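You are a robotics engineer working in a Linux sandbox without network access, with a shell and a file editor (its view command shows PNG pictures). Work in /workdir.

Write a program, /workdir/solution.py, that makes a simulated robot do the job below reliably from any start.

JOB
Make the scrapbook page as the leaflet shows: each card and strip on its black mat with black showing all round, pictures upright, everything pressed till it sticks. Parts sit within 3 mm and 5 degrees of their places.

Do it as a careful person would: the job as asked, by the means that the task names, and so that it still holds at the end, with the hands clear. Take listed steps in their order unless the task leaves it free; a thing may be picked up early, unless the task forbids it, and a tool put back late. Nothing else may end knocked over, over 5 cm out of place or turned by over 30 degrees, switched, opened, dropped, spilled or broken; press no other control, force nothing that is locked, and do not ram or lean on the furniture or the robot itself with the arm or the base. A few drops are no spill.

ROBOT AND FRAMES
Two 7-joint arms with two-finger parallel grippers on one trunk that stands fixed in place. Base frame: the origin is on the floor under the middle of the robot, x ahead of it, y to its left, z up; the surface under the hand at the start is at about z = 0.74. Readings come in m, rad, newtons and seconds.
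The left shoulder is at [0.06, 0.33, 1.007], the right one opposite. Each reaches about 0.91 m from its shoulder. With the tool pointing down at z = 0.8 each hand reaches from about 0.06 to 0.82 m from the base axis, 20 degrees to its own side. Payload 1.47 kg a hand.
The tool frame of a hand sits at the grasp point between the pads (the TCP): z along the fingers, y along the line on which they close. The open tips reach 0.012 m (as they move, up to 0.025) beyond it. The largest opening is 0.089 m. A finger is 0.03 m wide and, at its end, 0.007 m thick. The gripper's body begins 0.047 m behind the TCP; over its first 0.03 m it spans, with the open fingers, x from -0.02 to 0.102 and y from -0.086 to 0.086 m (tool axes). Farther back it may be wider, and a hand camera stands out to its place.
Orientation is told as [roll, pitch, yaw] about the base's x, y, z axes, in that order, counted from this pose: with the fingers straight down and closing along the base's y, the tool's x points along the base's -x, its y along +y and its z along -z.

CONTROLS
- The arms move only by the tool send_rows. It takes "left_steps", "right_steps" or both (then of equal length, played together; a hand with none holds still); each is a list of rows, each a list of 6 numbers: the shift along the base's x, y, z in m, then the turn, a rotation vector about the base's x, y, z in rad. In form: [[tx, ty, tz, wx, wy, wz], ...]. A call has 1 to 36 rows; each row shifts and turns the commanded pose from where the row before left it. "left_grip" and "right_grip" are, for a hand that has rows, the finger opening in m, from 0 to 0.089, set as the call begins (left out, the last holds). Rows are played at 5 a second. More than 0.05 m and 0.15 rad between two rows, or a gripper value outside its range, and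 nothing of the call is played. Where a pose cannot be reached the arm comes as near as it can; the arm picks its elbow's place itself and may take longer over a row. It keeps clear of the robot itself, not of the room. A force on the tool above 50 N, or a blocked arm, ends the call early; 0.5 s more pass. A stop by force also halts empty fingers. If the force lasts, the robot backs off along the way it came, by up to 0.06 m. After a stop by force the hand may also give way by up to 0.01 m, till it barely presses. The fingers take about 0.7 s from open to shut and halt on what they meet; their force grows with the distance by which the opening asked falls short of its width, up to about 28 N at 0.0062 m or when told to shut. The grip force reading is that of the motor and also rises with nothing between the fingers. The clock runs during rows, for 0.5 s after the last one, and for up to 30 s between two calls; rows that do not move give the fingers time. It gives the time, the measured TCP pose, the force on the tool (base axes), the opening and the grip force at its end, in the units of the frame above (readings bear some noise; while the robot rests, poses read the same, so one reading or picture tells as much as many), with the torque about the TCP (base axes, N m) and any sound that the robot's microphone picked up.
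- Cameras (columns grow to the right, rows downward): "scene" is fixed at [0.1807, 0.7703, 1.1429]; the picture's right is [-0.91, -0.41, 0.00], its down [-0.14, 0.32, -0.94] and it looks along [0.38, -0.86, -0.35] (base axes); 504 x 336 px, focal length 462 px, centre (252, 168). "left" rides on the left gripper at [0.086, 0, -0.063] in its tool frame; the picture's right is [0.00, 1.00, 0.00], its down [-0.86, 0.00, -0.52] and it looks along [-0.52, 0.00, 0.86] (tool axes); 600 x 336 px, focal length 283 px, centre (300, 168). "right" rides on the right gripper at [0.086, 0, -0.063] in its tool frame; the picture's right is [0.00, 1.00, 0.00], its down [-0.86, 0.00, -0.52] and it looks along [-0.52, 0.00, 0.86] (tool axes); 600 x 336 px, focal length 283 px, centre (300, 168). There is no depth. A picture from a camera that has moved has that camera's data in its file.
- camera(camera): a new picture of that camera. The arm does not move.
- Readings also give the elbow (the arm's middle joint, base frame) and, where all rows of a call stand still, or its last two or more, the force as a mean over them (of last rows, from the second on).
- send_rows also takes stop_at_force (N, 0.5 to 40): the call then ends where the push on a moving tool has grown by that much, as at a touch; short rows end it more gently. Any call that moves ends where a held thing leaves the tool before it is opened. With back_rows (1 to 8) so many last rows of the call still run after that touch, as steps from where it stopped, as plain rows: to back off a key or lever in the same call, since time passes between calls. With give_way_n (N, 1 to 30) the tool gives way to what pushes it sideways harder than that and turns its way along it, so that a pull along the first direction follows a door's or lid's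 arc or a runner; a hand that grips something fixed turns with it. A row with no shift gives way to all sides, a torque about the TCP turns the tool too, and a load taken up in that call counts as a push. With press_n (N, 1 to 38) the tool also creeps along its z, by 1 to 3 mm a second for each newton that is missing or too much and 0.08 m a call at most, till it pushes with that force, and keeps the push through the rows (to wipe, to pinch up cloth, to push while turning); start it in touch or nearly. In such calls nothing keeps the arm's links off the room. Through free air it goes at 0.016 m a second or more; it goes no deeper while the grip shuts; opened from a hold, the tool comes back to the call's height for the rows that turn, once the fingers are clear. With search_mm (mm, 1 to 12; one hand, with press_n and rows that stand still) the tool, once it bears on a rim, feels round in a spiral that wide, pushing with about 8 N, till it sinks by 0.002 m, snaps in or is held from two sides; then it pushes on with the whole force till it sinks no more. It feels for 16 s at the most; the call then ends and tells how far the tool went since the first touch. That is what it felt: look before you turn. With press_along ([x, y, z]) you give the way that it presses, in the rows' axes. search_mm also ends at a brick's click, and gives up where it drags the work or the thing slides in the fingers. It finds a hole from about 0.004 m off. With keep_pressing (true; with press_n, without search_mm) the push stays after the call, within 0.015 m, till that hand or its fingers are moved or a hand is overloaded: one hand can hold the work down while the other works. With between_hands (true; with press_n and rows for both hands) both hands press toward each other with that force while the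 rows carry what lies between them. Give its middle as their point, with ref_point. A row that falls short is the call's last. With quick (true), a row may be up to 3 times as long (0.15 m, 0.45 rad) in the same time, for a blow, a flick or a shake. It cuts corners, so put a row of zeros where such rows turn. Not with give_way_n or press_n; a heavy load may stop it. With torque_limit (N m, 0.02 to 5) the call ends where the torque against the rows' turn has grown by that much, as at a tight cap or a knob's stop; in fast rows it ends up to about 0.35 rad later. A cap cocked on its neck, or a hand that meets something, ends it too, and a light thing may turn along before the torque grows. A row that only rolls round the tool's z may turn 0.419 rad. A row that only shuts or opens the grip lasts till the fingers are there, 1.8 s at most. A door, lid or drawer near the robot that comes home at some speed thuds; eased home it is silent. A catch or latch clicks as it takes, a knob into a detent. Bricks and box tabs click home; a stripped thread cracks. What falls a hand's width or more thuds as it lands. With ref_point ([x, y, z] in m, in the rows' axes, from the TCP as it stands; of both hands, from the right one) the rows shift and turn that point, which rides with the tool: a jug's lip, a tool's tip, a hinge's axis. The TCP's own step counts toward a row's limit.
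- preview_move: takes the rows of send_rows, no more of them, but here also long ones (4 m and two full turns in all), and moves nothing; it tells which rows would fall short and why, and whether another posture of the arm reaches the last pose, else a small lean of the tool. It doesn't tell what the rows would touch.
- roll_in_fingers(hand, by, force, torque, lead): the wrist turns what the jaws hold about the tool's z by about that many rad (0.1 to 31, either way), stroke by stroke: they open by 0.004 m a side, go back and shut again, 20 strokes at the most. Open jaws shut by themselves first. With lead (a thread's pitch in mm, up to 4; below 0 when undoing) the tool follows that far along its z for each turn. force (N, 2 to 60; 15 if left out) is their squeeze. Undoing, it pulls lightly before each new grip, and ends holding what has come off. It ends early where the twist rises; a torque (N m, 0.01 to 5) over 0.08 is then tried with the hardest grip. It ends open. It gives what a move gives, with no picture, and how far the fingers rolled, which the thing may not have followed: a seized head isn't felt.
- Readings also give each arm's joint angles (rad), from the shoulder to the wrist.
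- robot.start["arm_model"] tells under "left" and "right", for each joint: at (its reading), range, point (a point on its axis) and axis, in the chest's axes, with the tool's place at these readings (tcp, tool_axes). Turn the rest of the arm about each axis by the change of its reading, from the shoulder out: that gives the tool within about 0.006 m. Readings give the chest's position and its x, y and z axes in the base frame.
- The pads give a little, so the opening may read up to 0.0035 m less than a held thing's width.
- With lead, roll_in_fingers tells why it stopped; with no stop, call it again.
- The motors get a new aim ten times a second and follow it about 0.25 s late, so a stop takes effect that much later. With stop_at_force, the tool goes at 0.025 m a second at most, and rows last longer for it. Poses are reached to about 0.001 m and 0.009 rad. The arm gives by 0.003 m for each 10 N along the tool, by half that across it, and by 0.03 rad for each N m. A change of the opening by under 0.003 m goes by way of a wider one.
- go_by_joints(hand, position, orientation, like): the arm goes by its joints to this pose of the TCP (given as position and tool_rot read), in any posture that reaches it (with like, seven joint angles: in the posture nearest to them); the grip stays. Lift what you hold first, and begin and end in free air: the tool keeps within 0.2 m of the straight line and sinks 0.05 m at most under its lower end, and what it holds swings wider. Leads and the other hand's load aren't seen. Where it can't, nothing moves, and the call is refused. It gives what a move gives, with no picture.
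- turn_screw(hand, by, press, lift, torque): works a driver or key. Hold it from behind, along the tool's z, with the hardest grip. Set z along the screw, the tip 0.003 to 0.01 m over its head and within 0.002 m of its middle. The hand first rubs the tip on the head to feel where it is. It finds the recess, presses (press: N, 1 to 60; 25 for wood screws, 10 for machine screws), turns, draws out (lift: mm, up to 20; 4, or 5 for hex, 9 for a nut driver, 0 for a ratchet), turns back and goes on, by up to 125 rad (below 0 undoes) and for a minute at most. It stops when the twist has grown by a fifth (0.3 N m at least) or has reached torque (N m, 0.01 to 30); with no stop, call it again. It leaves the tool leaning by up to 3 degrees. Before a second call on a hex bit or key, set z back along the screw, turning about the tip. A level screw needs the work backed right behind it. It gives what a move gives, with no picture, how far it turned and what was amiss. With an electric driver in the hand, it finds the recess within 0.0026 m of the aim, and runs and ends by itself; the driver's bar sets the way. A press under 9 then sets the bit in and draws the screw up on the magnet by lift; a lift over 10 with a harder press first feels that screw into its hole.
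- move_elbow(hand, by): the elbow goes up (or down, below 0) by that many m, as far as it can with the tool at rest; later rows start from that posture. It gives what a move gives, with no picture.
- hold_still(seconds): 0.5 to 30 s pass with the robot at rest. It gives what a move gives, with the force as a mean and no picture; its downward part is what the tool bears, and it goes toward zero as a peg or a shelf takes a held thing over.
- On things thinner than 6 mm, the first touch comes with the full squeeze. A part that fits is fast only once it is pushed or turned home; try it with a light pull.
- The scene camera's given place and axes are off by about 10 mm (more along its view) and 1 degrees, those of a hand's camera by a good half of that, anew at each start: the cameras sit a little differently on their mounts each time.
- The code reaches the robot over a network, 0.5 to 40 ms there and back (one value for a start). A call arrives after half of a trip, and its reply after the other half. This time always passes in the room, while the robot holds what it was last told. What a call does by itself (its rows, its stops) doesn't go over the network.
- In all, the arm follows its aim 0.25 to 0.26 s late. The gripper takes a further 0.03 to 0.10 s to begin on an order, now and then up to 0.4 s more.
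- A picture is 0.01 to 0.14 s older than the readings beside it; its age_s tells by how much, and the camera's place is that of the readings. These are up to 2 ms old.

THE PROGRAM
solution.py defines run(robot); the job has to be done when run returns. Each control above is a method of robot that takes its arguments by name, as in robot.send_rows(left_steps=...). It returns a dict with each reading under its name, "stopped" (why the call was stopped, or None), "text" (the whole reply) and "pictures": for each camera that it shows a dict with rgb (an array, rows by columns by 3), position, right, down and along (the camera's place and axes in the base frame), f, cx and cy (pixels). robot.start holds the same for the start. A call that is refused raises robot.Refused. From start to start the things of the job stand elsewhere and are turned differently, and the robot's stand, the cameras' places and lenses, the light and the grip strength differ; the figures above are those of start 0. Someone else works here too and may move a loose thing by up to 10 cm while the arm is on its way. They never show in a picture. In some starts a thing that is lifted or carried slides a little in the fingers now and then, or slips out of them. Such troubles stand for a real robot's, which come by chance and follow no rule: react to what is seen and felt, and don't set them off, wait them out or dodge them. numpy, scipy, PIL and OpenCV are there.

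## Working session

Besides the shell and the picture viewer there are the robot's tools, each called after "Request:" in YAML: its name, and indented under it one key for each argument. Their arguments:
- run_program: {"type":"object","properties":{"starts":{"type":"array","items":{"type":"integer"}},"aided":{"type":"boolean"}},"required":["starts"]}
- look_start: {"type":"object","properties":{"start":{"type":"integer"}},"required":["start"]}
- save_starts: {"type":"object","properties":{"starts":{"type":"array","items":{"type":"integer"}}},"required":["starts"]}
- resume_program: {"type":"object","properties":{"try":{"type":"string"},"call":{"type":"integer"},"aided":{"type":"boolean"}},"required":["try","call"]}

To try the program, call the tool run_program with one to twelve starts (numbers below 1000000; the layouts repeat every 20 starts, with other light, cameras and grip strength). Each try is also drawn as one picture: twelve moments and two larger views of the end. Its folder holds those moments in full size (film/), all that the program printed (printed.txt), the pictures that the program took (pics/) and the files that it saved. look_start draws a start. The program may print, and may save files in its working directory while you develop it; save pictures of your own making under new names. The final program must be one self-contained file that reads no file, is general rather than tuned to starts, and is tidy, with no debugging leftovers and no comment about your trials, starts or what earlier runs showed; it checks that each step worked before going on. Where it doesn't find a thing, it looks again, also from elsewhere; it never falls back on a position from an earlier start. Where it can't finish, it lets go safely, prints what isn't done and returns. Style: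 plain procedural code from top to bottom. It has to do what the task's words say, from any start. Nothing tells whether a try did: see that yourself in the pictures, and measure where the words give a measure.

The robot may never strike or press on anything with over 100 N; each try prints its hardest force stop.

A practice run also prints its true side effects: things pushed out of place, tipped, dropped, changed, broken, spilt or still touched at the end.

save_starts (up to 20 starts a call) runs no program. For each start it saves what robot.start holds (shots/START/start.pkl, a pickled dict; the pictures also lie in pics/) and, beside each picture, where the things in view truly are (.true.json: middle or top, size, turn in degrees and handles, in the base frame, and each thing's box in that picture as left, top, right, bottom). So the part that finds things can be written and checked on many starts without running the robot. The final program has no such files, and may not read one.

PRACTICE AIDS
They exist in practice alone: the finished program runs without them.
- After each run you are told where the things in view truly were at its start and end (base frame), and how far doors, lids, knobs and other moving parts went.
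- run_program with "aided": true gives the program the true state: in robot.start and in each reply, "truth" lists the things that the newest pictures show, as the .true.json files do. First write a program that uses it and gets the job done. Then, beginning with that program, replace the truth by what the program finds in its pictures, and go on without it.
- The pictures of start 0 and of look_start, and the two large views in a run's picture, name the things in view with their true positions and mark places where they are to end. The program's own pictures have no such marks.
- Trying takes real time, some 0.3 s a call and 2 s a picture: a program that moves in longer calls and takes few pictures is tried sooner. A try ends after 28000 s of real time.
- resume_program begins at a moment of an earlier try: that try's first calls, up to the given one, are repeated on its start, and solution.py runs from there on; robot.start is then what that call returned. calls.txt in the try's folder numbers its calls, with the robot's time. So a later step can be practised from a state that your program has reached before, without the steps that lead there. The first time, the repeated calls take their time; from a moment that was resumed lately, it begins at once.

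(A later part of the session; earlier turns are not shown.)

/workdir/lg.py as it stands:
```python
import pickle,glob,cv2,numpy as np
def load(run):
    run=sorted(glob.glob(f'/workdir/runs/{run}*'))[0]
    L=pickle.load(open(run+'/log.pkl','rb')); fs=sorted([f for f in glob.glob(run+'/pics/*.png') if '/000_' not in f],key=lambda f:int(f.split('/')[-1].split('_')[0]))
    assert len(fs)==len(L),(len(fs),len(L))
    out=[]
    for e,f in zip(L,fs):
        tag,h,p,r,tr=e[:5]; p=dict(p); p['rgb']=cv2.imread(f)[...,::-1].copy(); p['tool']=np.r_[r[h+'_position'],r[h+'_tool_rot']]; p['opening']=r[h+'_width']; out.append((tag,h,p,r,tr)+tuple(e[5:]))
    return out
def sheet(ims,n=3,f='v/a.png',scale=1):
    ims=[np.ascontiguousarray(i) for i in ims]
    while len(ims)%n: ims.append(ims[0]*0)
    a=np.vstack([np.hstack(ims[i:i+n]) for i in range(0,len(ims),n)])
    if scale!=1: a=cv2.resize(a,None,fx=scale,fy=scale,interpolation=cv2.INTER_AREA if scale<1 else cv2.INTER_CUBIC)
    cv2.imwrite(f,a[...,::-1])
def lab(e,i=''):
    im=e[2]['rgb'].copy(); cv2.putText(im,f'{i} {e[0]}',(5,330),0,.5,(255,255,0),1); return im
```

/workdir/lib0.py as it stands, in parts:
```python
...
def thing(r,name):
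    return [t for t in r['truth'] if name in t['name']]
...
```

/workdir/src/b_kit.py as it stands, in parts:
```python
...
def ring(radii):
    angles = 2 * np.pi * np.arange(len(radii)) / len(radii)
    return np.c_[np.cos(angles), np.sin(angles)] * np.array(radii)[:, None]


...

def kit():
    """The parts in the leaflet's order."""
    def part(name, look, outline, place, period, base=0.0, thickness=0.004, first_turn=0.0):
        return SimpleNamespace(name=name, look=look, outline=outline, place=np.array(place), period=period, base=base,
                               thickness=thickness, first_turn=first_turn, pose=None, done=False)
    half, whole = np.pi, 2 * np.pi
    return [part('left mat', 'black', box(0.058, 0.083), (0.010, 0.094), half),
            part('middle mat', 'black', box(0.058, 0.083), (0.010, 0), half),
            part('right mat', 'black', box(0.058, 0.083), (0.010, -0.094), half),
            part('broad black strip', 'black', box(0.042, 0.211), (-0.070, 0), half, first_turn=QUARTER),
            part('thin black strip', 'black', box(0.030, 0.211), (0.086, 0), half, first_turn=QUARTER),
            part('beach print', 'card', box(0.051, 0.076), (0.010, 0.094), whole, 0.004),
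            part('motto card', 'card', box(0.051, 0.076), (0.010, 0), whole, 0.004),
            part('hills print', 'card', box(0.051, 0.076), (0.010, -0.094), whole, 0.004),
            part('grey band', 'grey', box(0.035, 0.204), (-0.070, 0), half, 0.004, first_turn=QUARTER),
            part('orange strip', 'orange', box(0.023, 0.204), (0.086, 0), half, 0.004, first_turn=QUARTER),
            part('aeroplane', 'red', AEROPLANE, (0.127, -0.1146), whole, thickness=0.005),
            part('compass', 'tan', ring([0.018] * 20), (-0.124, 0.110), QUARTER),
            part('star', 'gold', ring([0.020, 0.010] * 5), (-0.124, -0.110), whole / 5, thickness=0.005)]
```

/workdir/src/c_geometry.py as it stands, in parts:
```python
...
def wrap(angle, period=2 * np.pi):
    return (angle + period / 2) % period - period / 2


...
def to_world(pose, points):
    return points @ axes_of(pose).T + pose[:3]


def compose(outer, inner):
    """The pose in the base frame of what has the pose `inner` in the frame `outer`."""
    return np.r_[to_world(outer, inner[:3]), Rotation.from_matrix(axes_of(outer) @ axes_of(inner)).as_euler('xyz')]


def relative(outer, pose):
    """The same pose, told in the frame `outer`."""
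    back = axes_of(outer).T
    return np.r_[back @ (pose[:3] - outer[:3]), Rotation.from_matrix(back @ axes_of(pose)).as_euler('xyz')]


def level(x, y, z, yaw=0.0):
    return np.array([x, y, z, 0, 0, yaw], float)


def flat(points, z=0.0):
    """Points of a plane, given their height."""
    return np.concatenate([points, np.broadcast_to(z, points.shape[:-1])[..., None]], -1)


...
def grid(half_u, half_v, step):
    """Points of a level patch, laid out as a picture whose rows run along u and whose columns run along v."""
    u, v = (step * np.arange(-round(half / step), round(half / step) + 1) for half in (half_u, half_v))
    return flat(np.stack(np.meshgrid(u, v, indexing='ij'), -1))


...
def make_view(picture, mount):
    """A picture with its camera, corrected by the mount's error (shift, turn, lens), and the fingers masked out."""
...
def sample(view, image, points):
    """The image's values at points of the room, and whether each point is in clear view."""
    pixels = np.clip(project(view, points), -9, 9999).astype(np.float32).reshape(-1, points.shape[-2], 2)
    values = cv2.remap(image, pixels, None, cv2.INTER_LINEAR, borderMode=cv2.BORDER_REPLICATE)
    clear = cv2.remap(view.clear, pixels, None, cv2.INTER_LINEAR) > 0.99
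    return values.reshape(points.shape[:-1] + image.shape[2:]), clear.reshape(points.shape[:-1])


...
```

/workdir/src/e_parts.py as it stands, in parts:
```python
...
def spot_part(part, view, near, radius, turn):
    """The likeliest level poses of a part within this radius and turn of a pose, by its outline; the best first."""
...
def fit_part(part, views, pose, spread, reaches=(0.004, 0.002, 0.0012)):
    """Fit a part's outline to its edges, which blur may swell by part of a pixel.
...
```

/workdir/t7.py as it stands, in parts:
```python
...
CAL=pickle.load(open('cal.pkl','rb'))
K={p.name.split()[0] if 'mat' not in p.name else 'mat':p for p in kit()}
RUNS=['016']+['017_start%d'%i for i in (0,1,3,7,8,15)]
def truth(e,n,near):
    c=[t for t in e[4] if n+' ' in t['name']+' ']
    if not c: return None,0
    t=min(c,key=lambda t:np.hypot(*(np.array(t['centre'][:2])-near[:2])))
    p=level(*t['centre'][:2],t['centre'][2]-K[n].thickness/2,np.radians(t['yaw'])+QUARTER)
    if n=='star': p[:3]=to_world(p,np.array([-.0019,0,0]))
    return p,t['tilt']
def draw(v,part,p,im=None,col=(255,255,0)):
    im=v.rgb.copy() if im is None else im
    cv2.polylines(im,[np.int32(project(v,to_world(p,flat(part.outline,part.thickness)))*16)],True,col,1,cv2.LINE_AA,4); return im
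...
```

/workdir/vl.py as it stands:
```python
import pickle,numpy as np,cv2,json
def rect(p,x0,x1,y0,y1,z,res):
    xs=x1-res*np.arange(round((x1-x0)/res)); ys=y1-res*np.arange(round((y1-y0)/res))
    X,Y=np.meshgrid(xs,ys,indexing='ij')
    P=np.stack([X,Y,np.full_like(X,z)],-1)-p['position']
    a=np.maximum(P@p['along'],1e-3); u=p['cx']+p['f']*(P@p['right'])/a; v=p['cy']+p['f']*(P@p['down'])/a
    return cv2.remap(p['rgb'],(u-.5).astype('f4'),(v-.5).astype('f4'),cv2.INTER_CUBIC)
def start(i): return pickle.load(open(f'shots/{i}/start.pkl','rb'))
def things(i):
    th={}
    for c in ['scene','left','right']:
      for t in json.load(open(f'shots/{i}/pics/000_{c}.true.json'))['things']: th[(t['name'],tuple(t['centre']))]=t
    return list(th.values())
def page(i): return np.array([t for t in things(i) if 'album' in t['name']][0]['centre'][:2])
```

View /workdir/v/a.png

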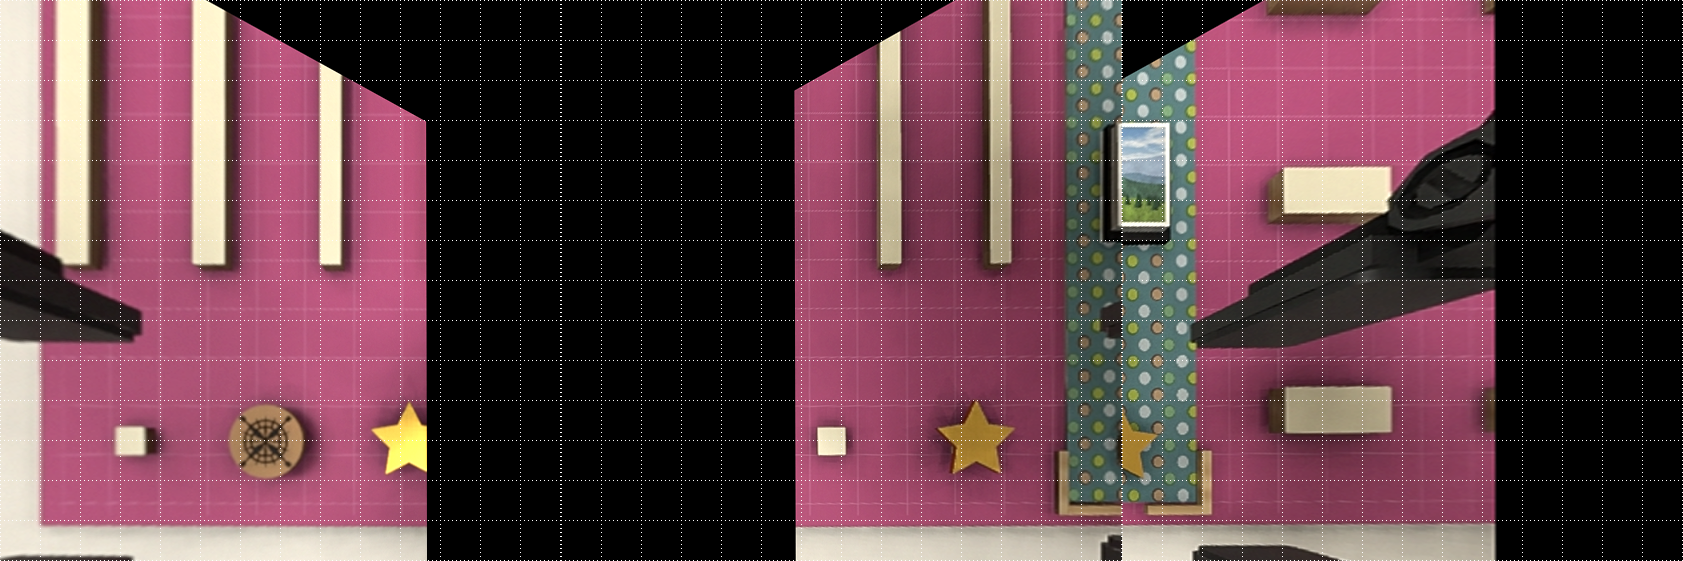

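```bash
cd /workdir; python3 -c "
import vl,numpy as np
s=vl.start(0); m=s['arm_model']['left']; print(np.round(m['range'],2).tolist()); print(np.round(s['arm_model']['right']['range'],2).tolist())
from t7 import *
np.set_printoptions(precision=2)
PR=[(0.016,0,0.005,0.03),(-0.018,0,0.004,0.03),(0.0145,-0.0305,0.002,0.002),(-0.0145,-0.0305,.002,.002)]
R={}
for run in RUNS:
    for i,e in enumerate(load(run)):
      if not e[0].startswith(('look','hover','above','placed','survey')): continue
      for n in ('beach','motto','hills'):
        if n not in e[0] and e[0]!='survey': continue
        part=K[n]; m,pg=CAL[run,e[1]]; v=make_view(e[2],m); p,tilt=truth(e,n,e[2]['tool'])
        if p is None or tilt: continue
        q,sh=fit_part(part,[v],p,np.array([.002,.002,.002,.01,.01,.05]))
        if sh<.55: continue
        for f in (0,1):
            c=np.log(np.array([sample(v,v.rgb.astype('f4'),to_world(compose(q,level(0,0,0,f*np.pi)),grid(a,b,.001)+[u,w,.004]))[0].mean((0,1)) for u,w,a,b in PR])+10)
            R.setdefault((n,f),[]).append(np.r_[(c[:,[0,2]]-c[:,1:2]).ravel()])
ref={k[0]:np.median(a,0) for k,a in R.items() if k[1]==0}; print(ref)
for k,a in R.items(): print(k,{n:np.percentile(np.linalg.norm(np.array(a)-r,axis=1),[0,15,50,85,100]) for n,r in ref.items()})
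"

```

```text
[[-3.05, 3.05], [-2.02, 2.06], [-3.05, 3.05], [-0.05, 3.16], [-3.05, 3.05], [-1.66, 3.11], [-3.05, 3.05]]
[[-3.05, 3.05], [-2.02, 2.06], [-3.05, 3.05], [-0.05, 3.16], [-3.05, 3.05], [-1.66, 3.11], [-3.05, 3.05]]
{'beach': array([-0.25,  0.21,  0.08, -0.19, -0.26,  0.23, -0.33, -0.04], dtype=float32), 'motto': array([-0.05, -0.06, -0.09, -0.07,  0.11, -0.24,  0.11, -0.24], dtype=float32), 'hills': array([-0.05,  0.06, -0.15, -0.55, -0.07,  0.08, -0.16, -0.27], dtype=float32)}
('beach', 0) {'beach': array([0.06, 0.08, 0.13, 0.24, 0.32]), 'motto': array([0.66, 0.72, 0.84, 0.95, 1.03]), 'hills': array([0.51, 0.57, 0.62, 0.68, 0.76])}
('beach', 1) {'beach': array([0.76, 0.79, 1.  , 1.03, 1.05]), 'motto': array([0.44, 0.47, 0.77, 0.83, 0.87]), 'hills': array([0.82, 0.83, 1.08, 1.11, 1.13])}
('motto', 0) {'beach': array([0.76, 0.82, 0.87, 0.92, 0.96]), 'motto': array([0.03, 0.05, 0.08, 0.1 , 0.14]), 'hills': array([0.64, 0.66, 0.69, 0.7 , 0.72])}
('motto', 1) {'beach': array([0.51, 0.52, 0.54, 0.6 , 0.61]), 'motto': array([0.35, 0.37, 0.43, 0.46, 0.49]), 'hills': array([0.53, 0.55, 0.56, 0.59, 0.6 ])}
('hills', 0) {'beach': array([0.52, 0.56, 0.63, 0.7 , 0.75]), 'motto': array([0.56, 0.65, 0.69, 0.74, 0.82]), 'hills': array([0.04, 0.06, 0.1 , 0.15, 0.21])}
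('hills', 1) {'beach': array([1.14, 1.18, 1.21, 1.25, 1.29]), 'motto': array([0.76, 0.8 , 0.82, 0.83, 0.85]), 'hills': array([1.14, 1.18, 1.19, 1.21, 1.23])}
```

```bash
cd /workdir; python3 - <<'E'
s=open('src/e_parts.py').read()
s+='''

def card_colours(view, pose):
    """Red and blue against green (as logarithms) at the probes of a card."""
    means = [sample(view, view.rgb.astype(np.float32), to_world(pose, grid(half_u, half_v, 0.001) + [u, v, 0.004]))[0].mean((0, 1))
             for u, v, half_u, half_v in CARD_PROBES]
    logs = np.log(np.array(means) + 10)
    return (logs[:, ::2] - logs[:, 1:2]).ravel()


def recognise(part, view, pose):
    """Check the face inside a fitted outline.  Gives the pose with the print's direction, or None for another thing."""
    if part.look == 'card':
        poses = [pose, compose(pose, level(0, 0, 0, np.pi))]
        distance, name, which = min((np.linalg.norm(card_colours(view, poses[which]) - colours), name, which)
                                    for which in (0, 1) for name, colours in CARD_COLOURS.items())
        return poses[which] if name == part.name and distance < 0.55 else None
    if part.look == 'tan':
        angles = np.linspace(0, 2 * np.pi, 120, endpoint=False)
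        points = flat(ring([1] * 120) * np.linspace(0.013, 0.0165, 6)[:, None, None], part.thickness)
        ink = -sample(view, np.log(view.rgb[..., 0].astype(np.float32) + 10), to_world(pose, points))[0].mean(0)
        turns = np.radians(np.arange(-45, 45, 0.25))
        arrows = sum(np.cos(order * (angles - turns[:, None] - np.pi / 4)) for order in (4, 8, 12)) @ ink / len(ink)
        return compose(pose, level(0, 0, 0, turns[arrows.argmax()])) if arrows.max() > 0.06 else None
    points = flat(part.outline * np.linspace(0.2, 0.8, 9)[:, None, None], part.thickness)
    colours, clear = sample(view, view.rgb.astype(np.float32), to_world(pose, points))
    if not clear.any():
        return None
    red, green, blue = np.median(colours[clear], 0)
    fits = {'black': max(red, green, blue) < 60, 'grey': min(red, green, blue) > max(50, 0.72 * max(red, green, blue)),
            'orange': red > 1.5 * blue, 'red': red > 1.4 * green, 'gold': red > blue}
    return pose if fits[part.look] else None


def locate(part, views, near, radius, turn, spreads, enough=0.7, taken=()):
    """A part's pose within this radius and turn of a pose, or None.  Each of `spreads` allows more than the last."""
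    best = None
    roughs = [near] + spot_part(part, views[0], near, radius, turn)
    for spread in spreads:
        reaches = (0.008, 0.005, 0.003, 0.002, 0.0012) if spread[3] > 0.1 else (0.003, 0.002, 0.0012)
        for rough in roughs:
            pose, share = fit_part(part, views, rough, np.array(spread), reaches)
            if share <= enough or any(np.linalg.norm(pose[:2] - other[:2]) < 0.02 for other in taken):
                continue
            pose = recognise(part, views[-1], pose)
            if pose is not None:
                best = compose(pose, level(0, 0, 0, part.period * round((near[5] - pose[5]) / part.period)))
                enough = share + 0.05
                if share > 0.85:
                    return best
    return best
'''
open('src/e_parts.py','w').write(s)
s=open('src/b_kit.py').read()
s=s.replace("\n\ndef kit():","""
# Patches of a card that tell which it is and which way up (u, v, half sizes), and their colours on each card.
CARD_PROBES = [(0.016, 0, 0.005, 0.03), (-0.018, 0, 0.004, 0.03), (0.0145, -0.0305, 0.002, 0.002),
               (-0.0145, -0.0305, 0.002, 0.002)]
CARD_COLOURS = {'beach print': [-0.25, 0.21, 0.08, -0.19, -0.26, 0.23, -0.33, -0.04],
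                'motto card': [-0.05, -0.06, -0.09, -0.07, 0.11, -0.24, 0.11, -0.24],
                'hills print': [-0.05, 0.06, -0.15, -0.55, -0.07, 0.08, -0.16, -0.27]}


def kit():""")
s=s.replace("pose=None, done=False)","pose=None, seen=False, done=False, misses=[])")
open('src/b_kit.py','w').write(s)
E
cat > t11.py <<'E'
from t7 import *
LEVEL=(.005,.005,.004,.004,.004,.05); TILTED=(.01,.01,.008,.2,.2,.1)
ims=[]
for run in RUNS:
    for i,e in enumerate(load(run)):
      h=e[1]; m,pg=CAL[run,h]; v=make_view(e[2],m)
      if e[0]=='survey':
        s=1 if h=='left' else -1; taken=[]; t=time.time(); out=[]
        for part in kit():
            q=locate(part,[v],level(pg[0],pg[1]+s*.27,.754,part.first_turn),.17,np.pi,[LEVEL],taken=taken)
            if q is None: continue
            taken.append(q); n=[k for k in K if k in part.name][0]; p,_=truth(e,n,q); d=relative(p,q)*[1e3,1e3,1e3,57.3,57.3,57.3]
            out.append(n+('' if abs(d).max()<4 else str(d)))
        print(run,h,*out,'%.0fs'%(time.time()-t))
      elif e[0].startswith(('look','hover','lost','placed')):
        for n in K:
            p,tilt=truth(e,n,e[2]['tool'])
            if p is None or not tilt or n not in e[0]: continue
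            t=time.time(); q=locate(K[n],[v],level(p[0]+.03,p[1]-.02,.751,p[5]+.3),.1,np.pi,[LEVEL,TILTED],.6)
            print('  tilt',run,i,e[0],tilt,None if q is None else np.r_[(q-p)[:3]*1e3,np.degrees(q[3:5]),np.degrees(wrap(q[5]-p[5]))],'%.0fs'%(time.time()-t))
            ims.append(v.rgb if q is None else draw(v,K[n],q))
sheet(ims[:12],4,scale=.75)
E
python3 t11.py
```

```text
016 left thin grey orange compass star 20s
016 right mat mat mat beach motto hills 22s
  tilt 016 15 lost mat 17 [  0.1  -2.   -3.8   0.3 -16.   -0.7] 1s
  tilt 016 16 look mat 17 [ -0.1  -1.1  -2.7   0.2 -16.2  -0.7] 1s
  tilt 016 17 hover mat 17 [ -0.1  -1.   -1.5   0.9 -16.6  -0.9] 1s
  tilt 016 19 lost mat 15 [ -0.4  -0.7  -2.8  -0.1 -15.1   0.1] 1s
  tilt 016 20 look mat 15 [ -0.5  -1.   -2.6  -0.  -15.1   0. ] 1s
  tilt 016 21 hover mat 15 [ -0.7  -0.9  -1.5   0.6 -14.8  -0.1] 1s
  tilt 016 23 lost mat 14 [ -0.5  -0.9  -2.4  -0.6 -14.    0.1] 1s
  tilt 016 24 look mat 14 [ -0.5  -0.5  -2.   -0.3 -14.    0. ] 1s
  tilt 016 25 hover mat 14 [ -0.7  -0.8  -1.3   0.1 -13.6   0. ] 1s
  tilt 016 27 lost mat 10 [-2.7  4.2 10.8  8.1 -7.4 -0.8] 2s
  tilt 016 28 look mat 10 [-3.1  4.7 11.   8.1 -8.6 -0.5] 2s
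  tilt 016 29 hover mat 10 [-0.5 -0.7 -1.2  0.  -9.8 -0.2] 1s
017_start0 left broad[-133.    -0.     1.2   -0.1    0.1    0.1] grey orange compass star 26s
017_start0 right mat mat mat beach motto hills 24s
017_start1 left thin grey orange compass star 22s
017_start1 right mat mat mat beach motto hills 18s
017_start3 left broad thin grey orange compass star 16s
017_start3 right mat mat mat beach motto hills 17s
017_start7 left thin grey orange aeroplane compass star 20s
017_start7 right mat mat mat beach motto hills 22s
017_start8 left thin grey orange aeroplane compass star 18s
017_start8 right mat mat mat beach motto hills 17s
017_start15 left broad thin grey orange aeroplane compass star 18s
017_start15 right mat mat mat beach motto hills 17s
  tilt 017_start15 40 lost broad 12 [-0.9  2.8  0.1 -0.1 -0.  -1.4] 2s
  tilt 017_start15 41 look broad 12 [ -0.1  -0.2  -0.3   0.9 -11.7  -0.4] 2s
  tilt 017_start15 42 hover broad 12 [ -0.5  -0.5   0.6   0.7 -15.5  -0.4] 2s
  tilt 017_start15 43 lost broad 12 [ -0.7  -0.4  -0.6   1.  -11.7  -0.5] 1s
  tilt 017_start15 44 look broad 12 [ -0.6  -0.4  -0.6   0.9 -11.6  -0.4] 1s
  tilt 017_start15 45 hover broad 12 [ -0.3  -0.3  -0.5   0.6 -13.1  -0.4] 2s
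  tilt 017_start15 46 lost broad 12 [ -0.5  -0.4  -0.2   0.9 -11.5  -0.4] 2s
  tilt 017_start15 47 look broad 12 [ -0.2  -0.3  -0.2   0.9 -11.8  -0.4] 2s
  tilt 017_start15 48 hover broad 12 [ -0.3  -0.3   0.    0.6 -13.9  -0.4] 2s
  tilt 017_start15 49 lost broad 12 [ -0.4  -0.3  -0.1   1.  -11.6  -0.4] 2s
  tilt 017_start15 50 look broad 12 [ -0.3  -0.5  -0.2   0.9 -11.7  -0.4] 1s
  tilt 017_start15 51 hover broad 12 [ -0.7  -0.3   0.3   0.7 -17.   -0.4] 2s
  tilt 017_start15 52 lost broad 12 [ -0.6  -0.4  -0.3   1.  -11.6  -0.4] 2s
  tilt 017_start15 53 look broad 12 [ -0.3  -0.3  -0.4   0.9 -11.6  -0.4] 2s
  tilt 017_start15 54 hover broad 12 [ -0.6  -0.4  -0.4   0.7 -13.   -0.4] 2s
  tilt 017_start15 55 lost broad 12 [ -0.4  -0.4   0.    0.9 -11.7  -0.4] 2s
  tilt 017_start15 56 look broad 12 [ -0.3  -0.3  -0.4   1.  -11.8  -0.4] 2s
  tilt 017_start15 57 hover broad 12 [-0.6 -0.2 -1.1  0.6 -9.1 -0.3] 2s
  tilt 017_start15 58 lost broad 12 [ -0.4  -0.5  -0.3   1.  -11.6  -0.4] 2s
```

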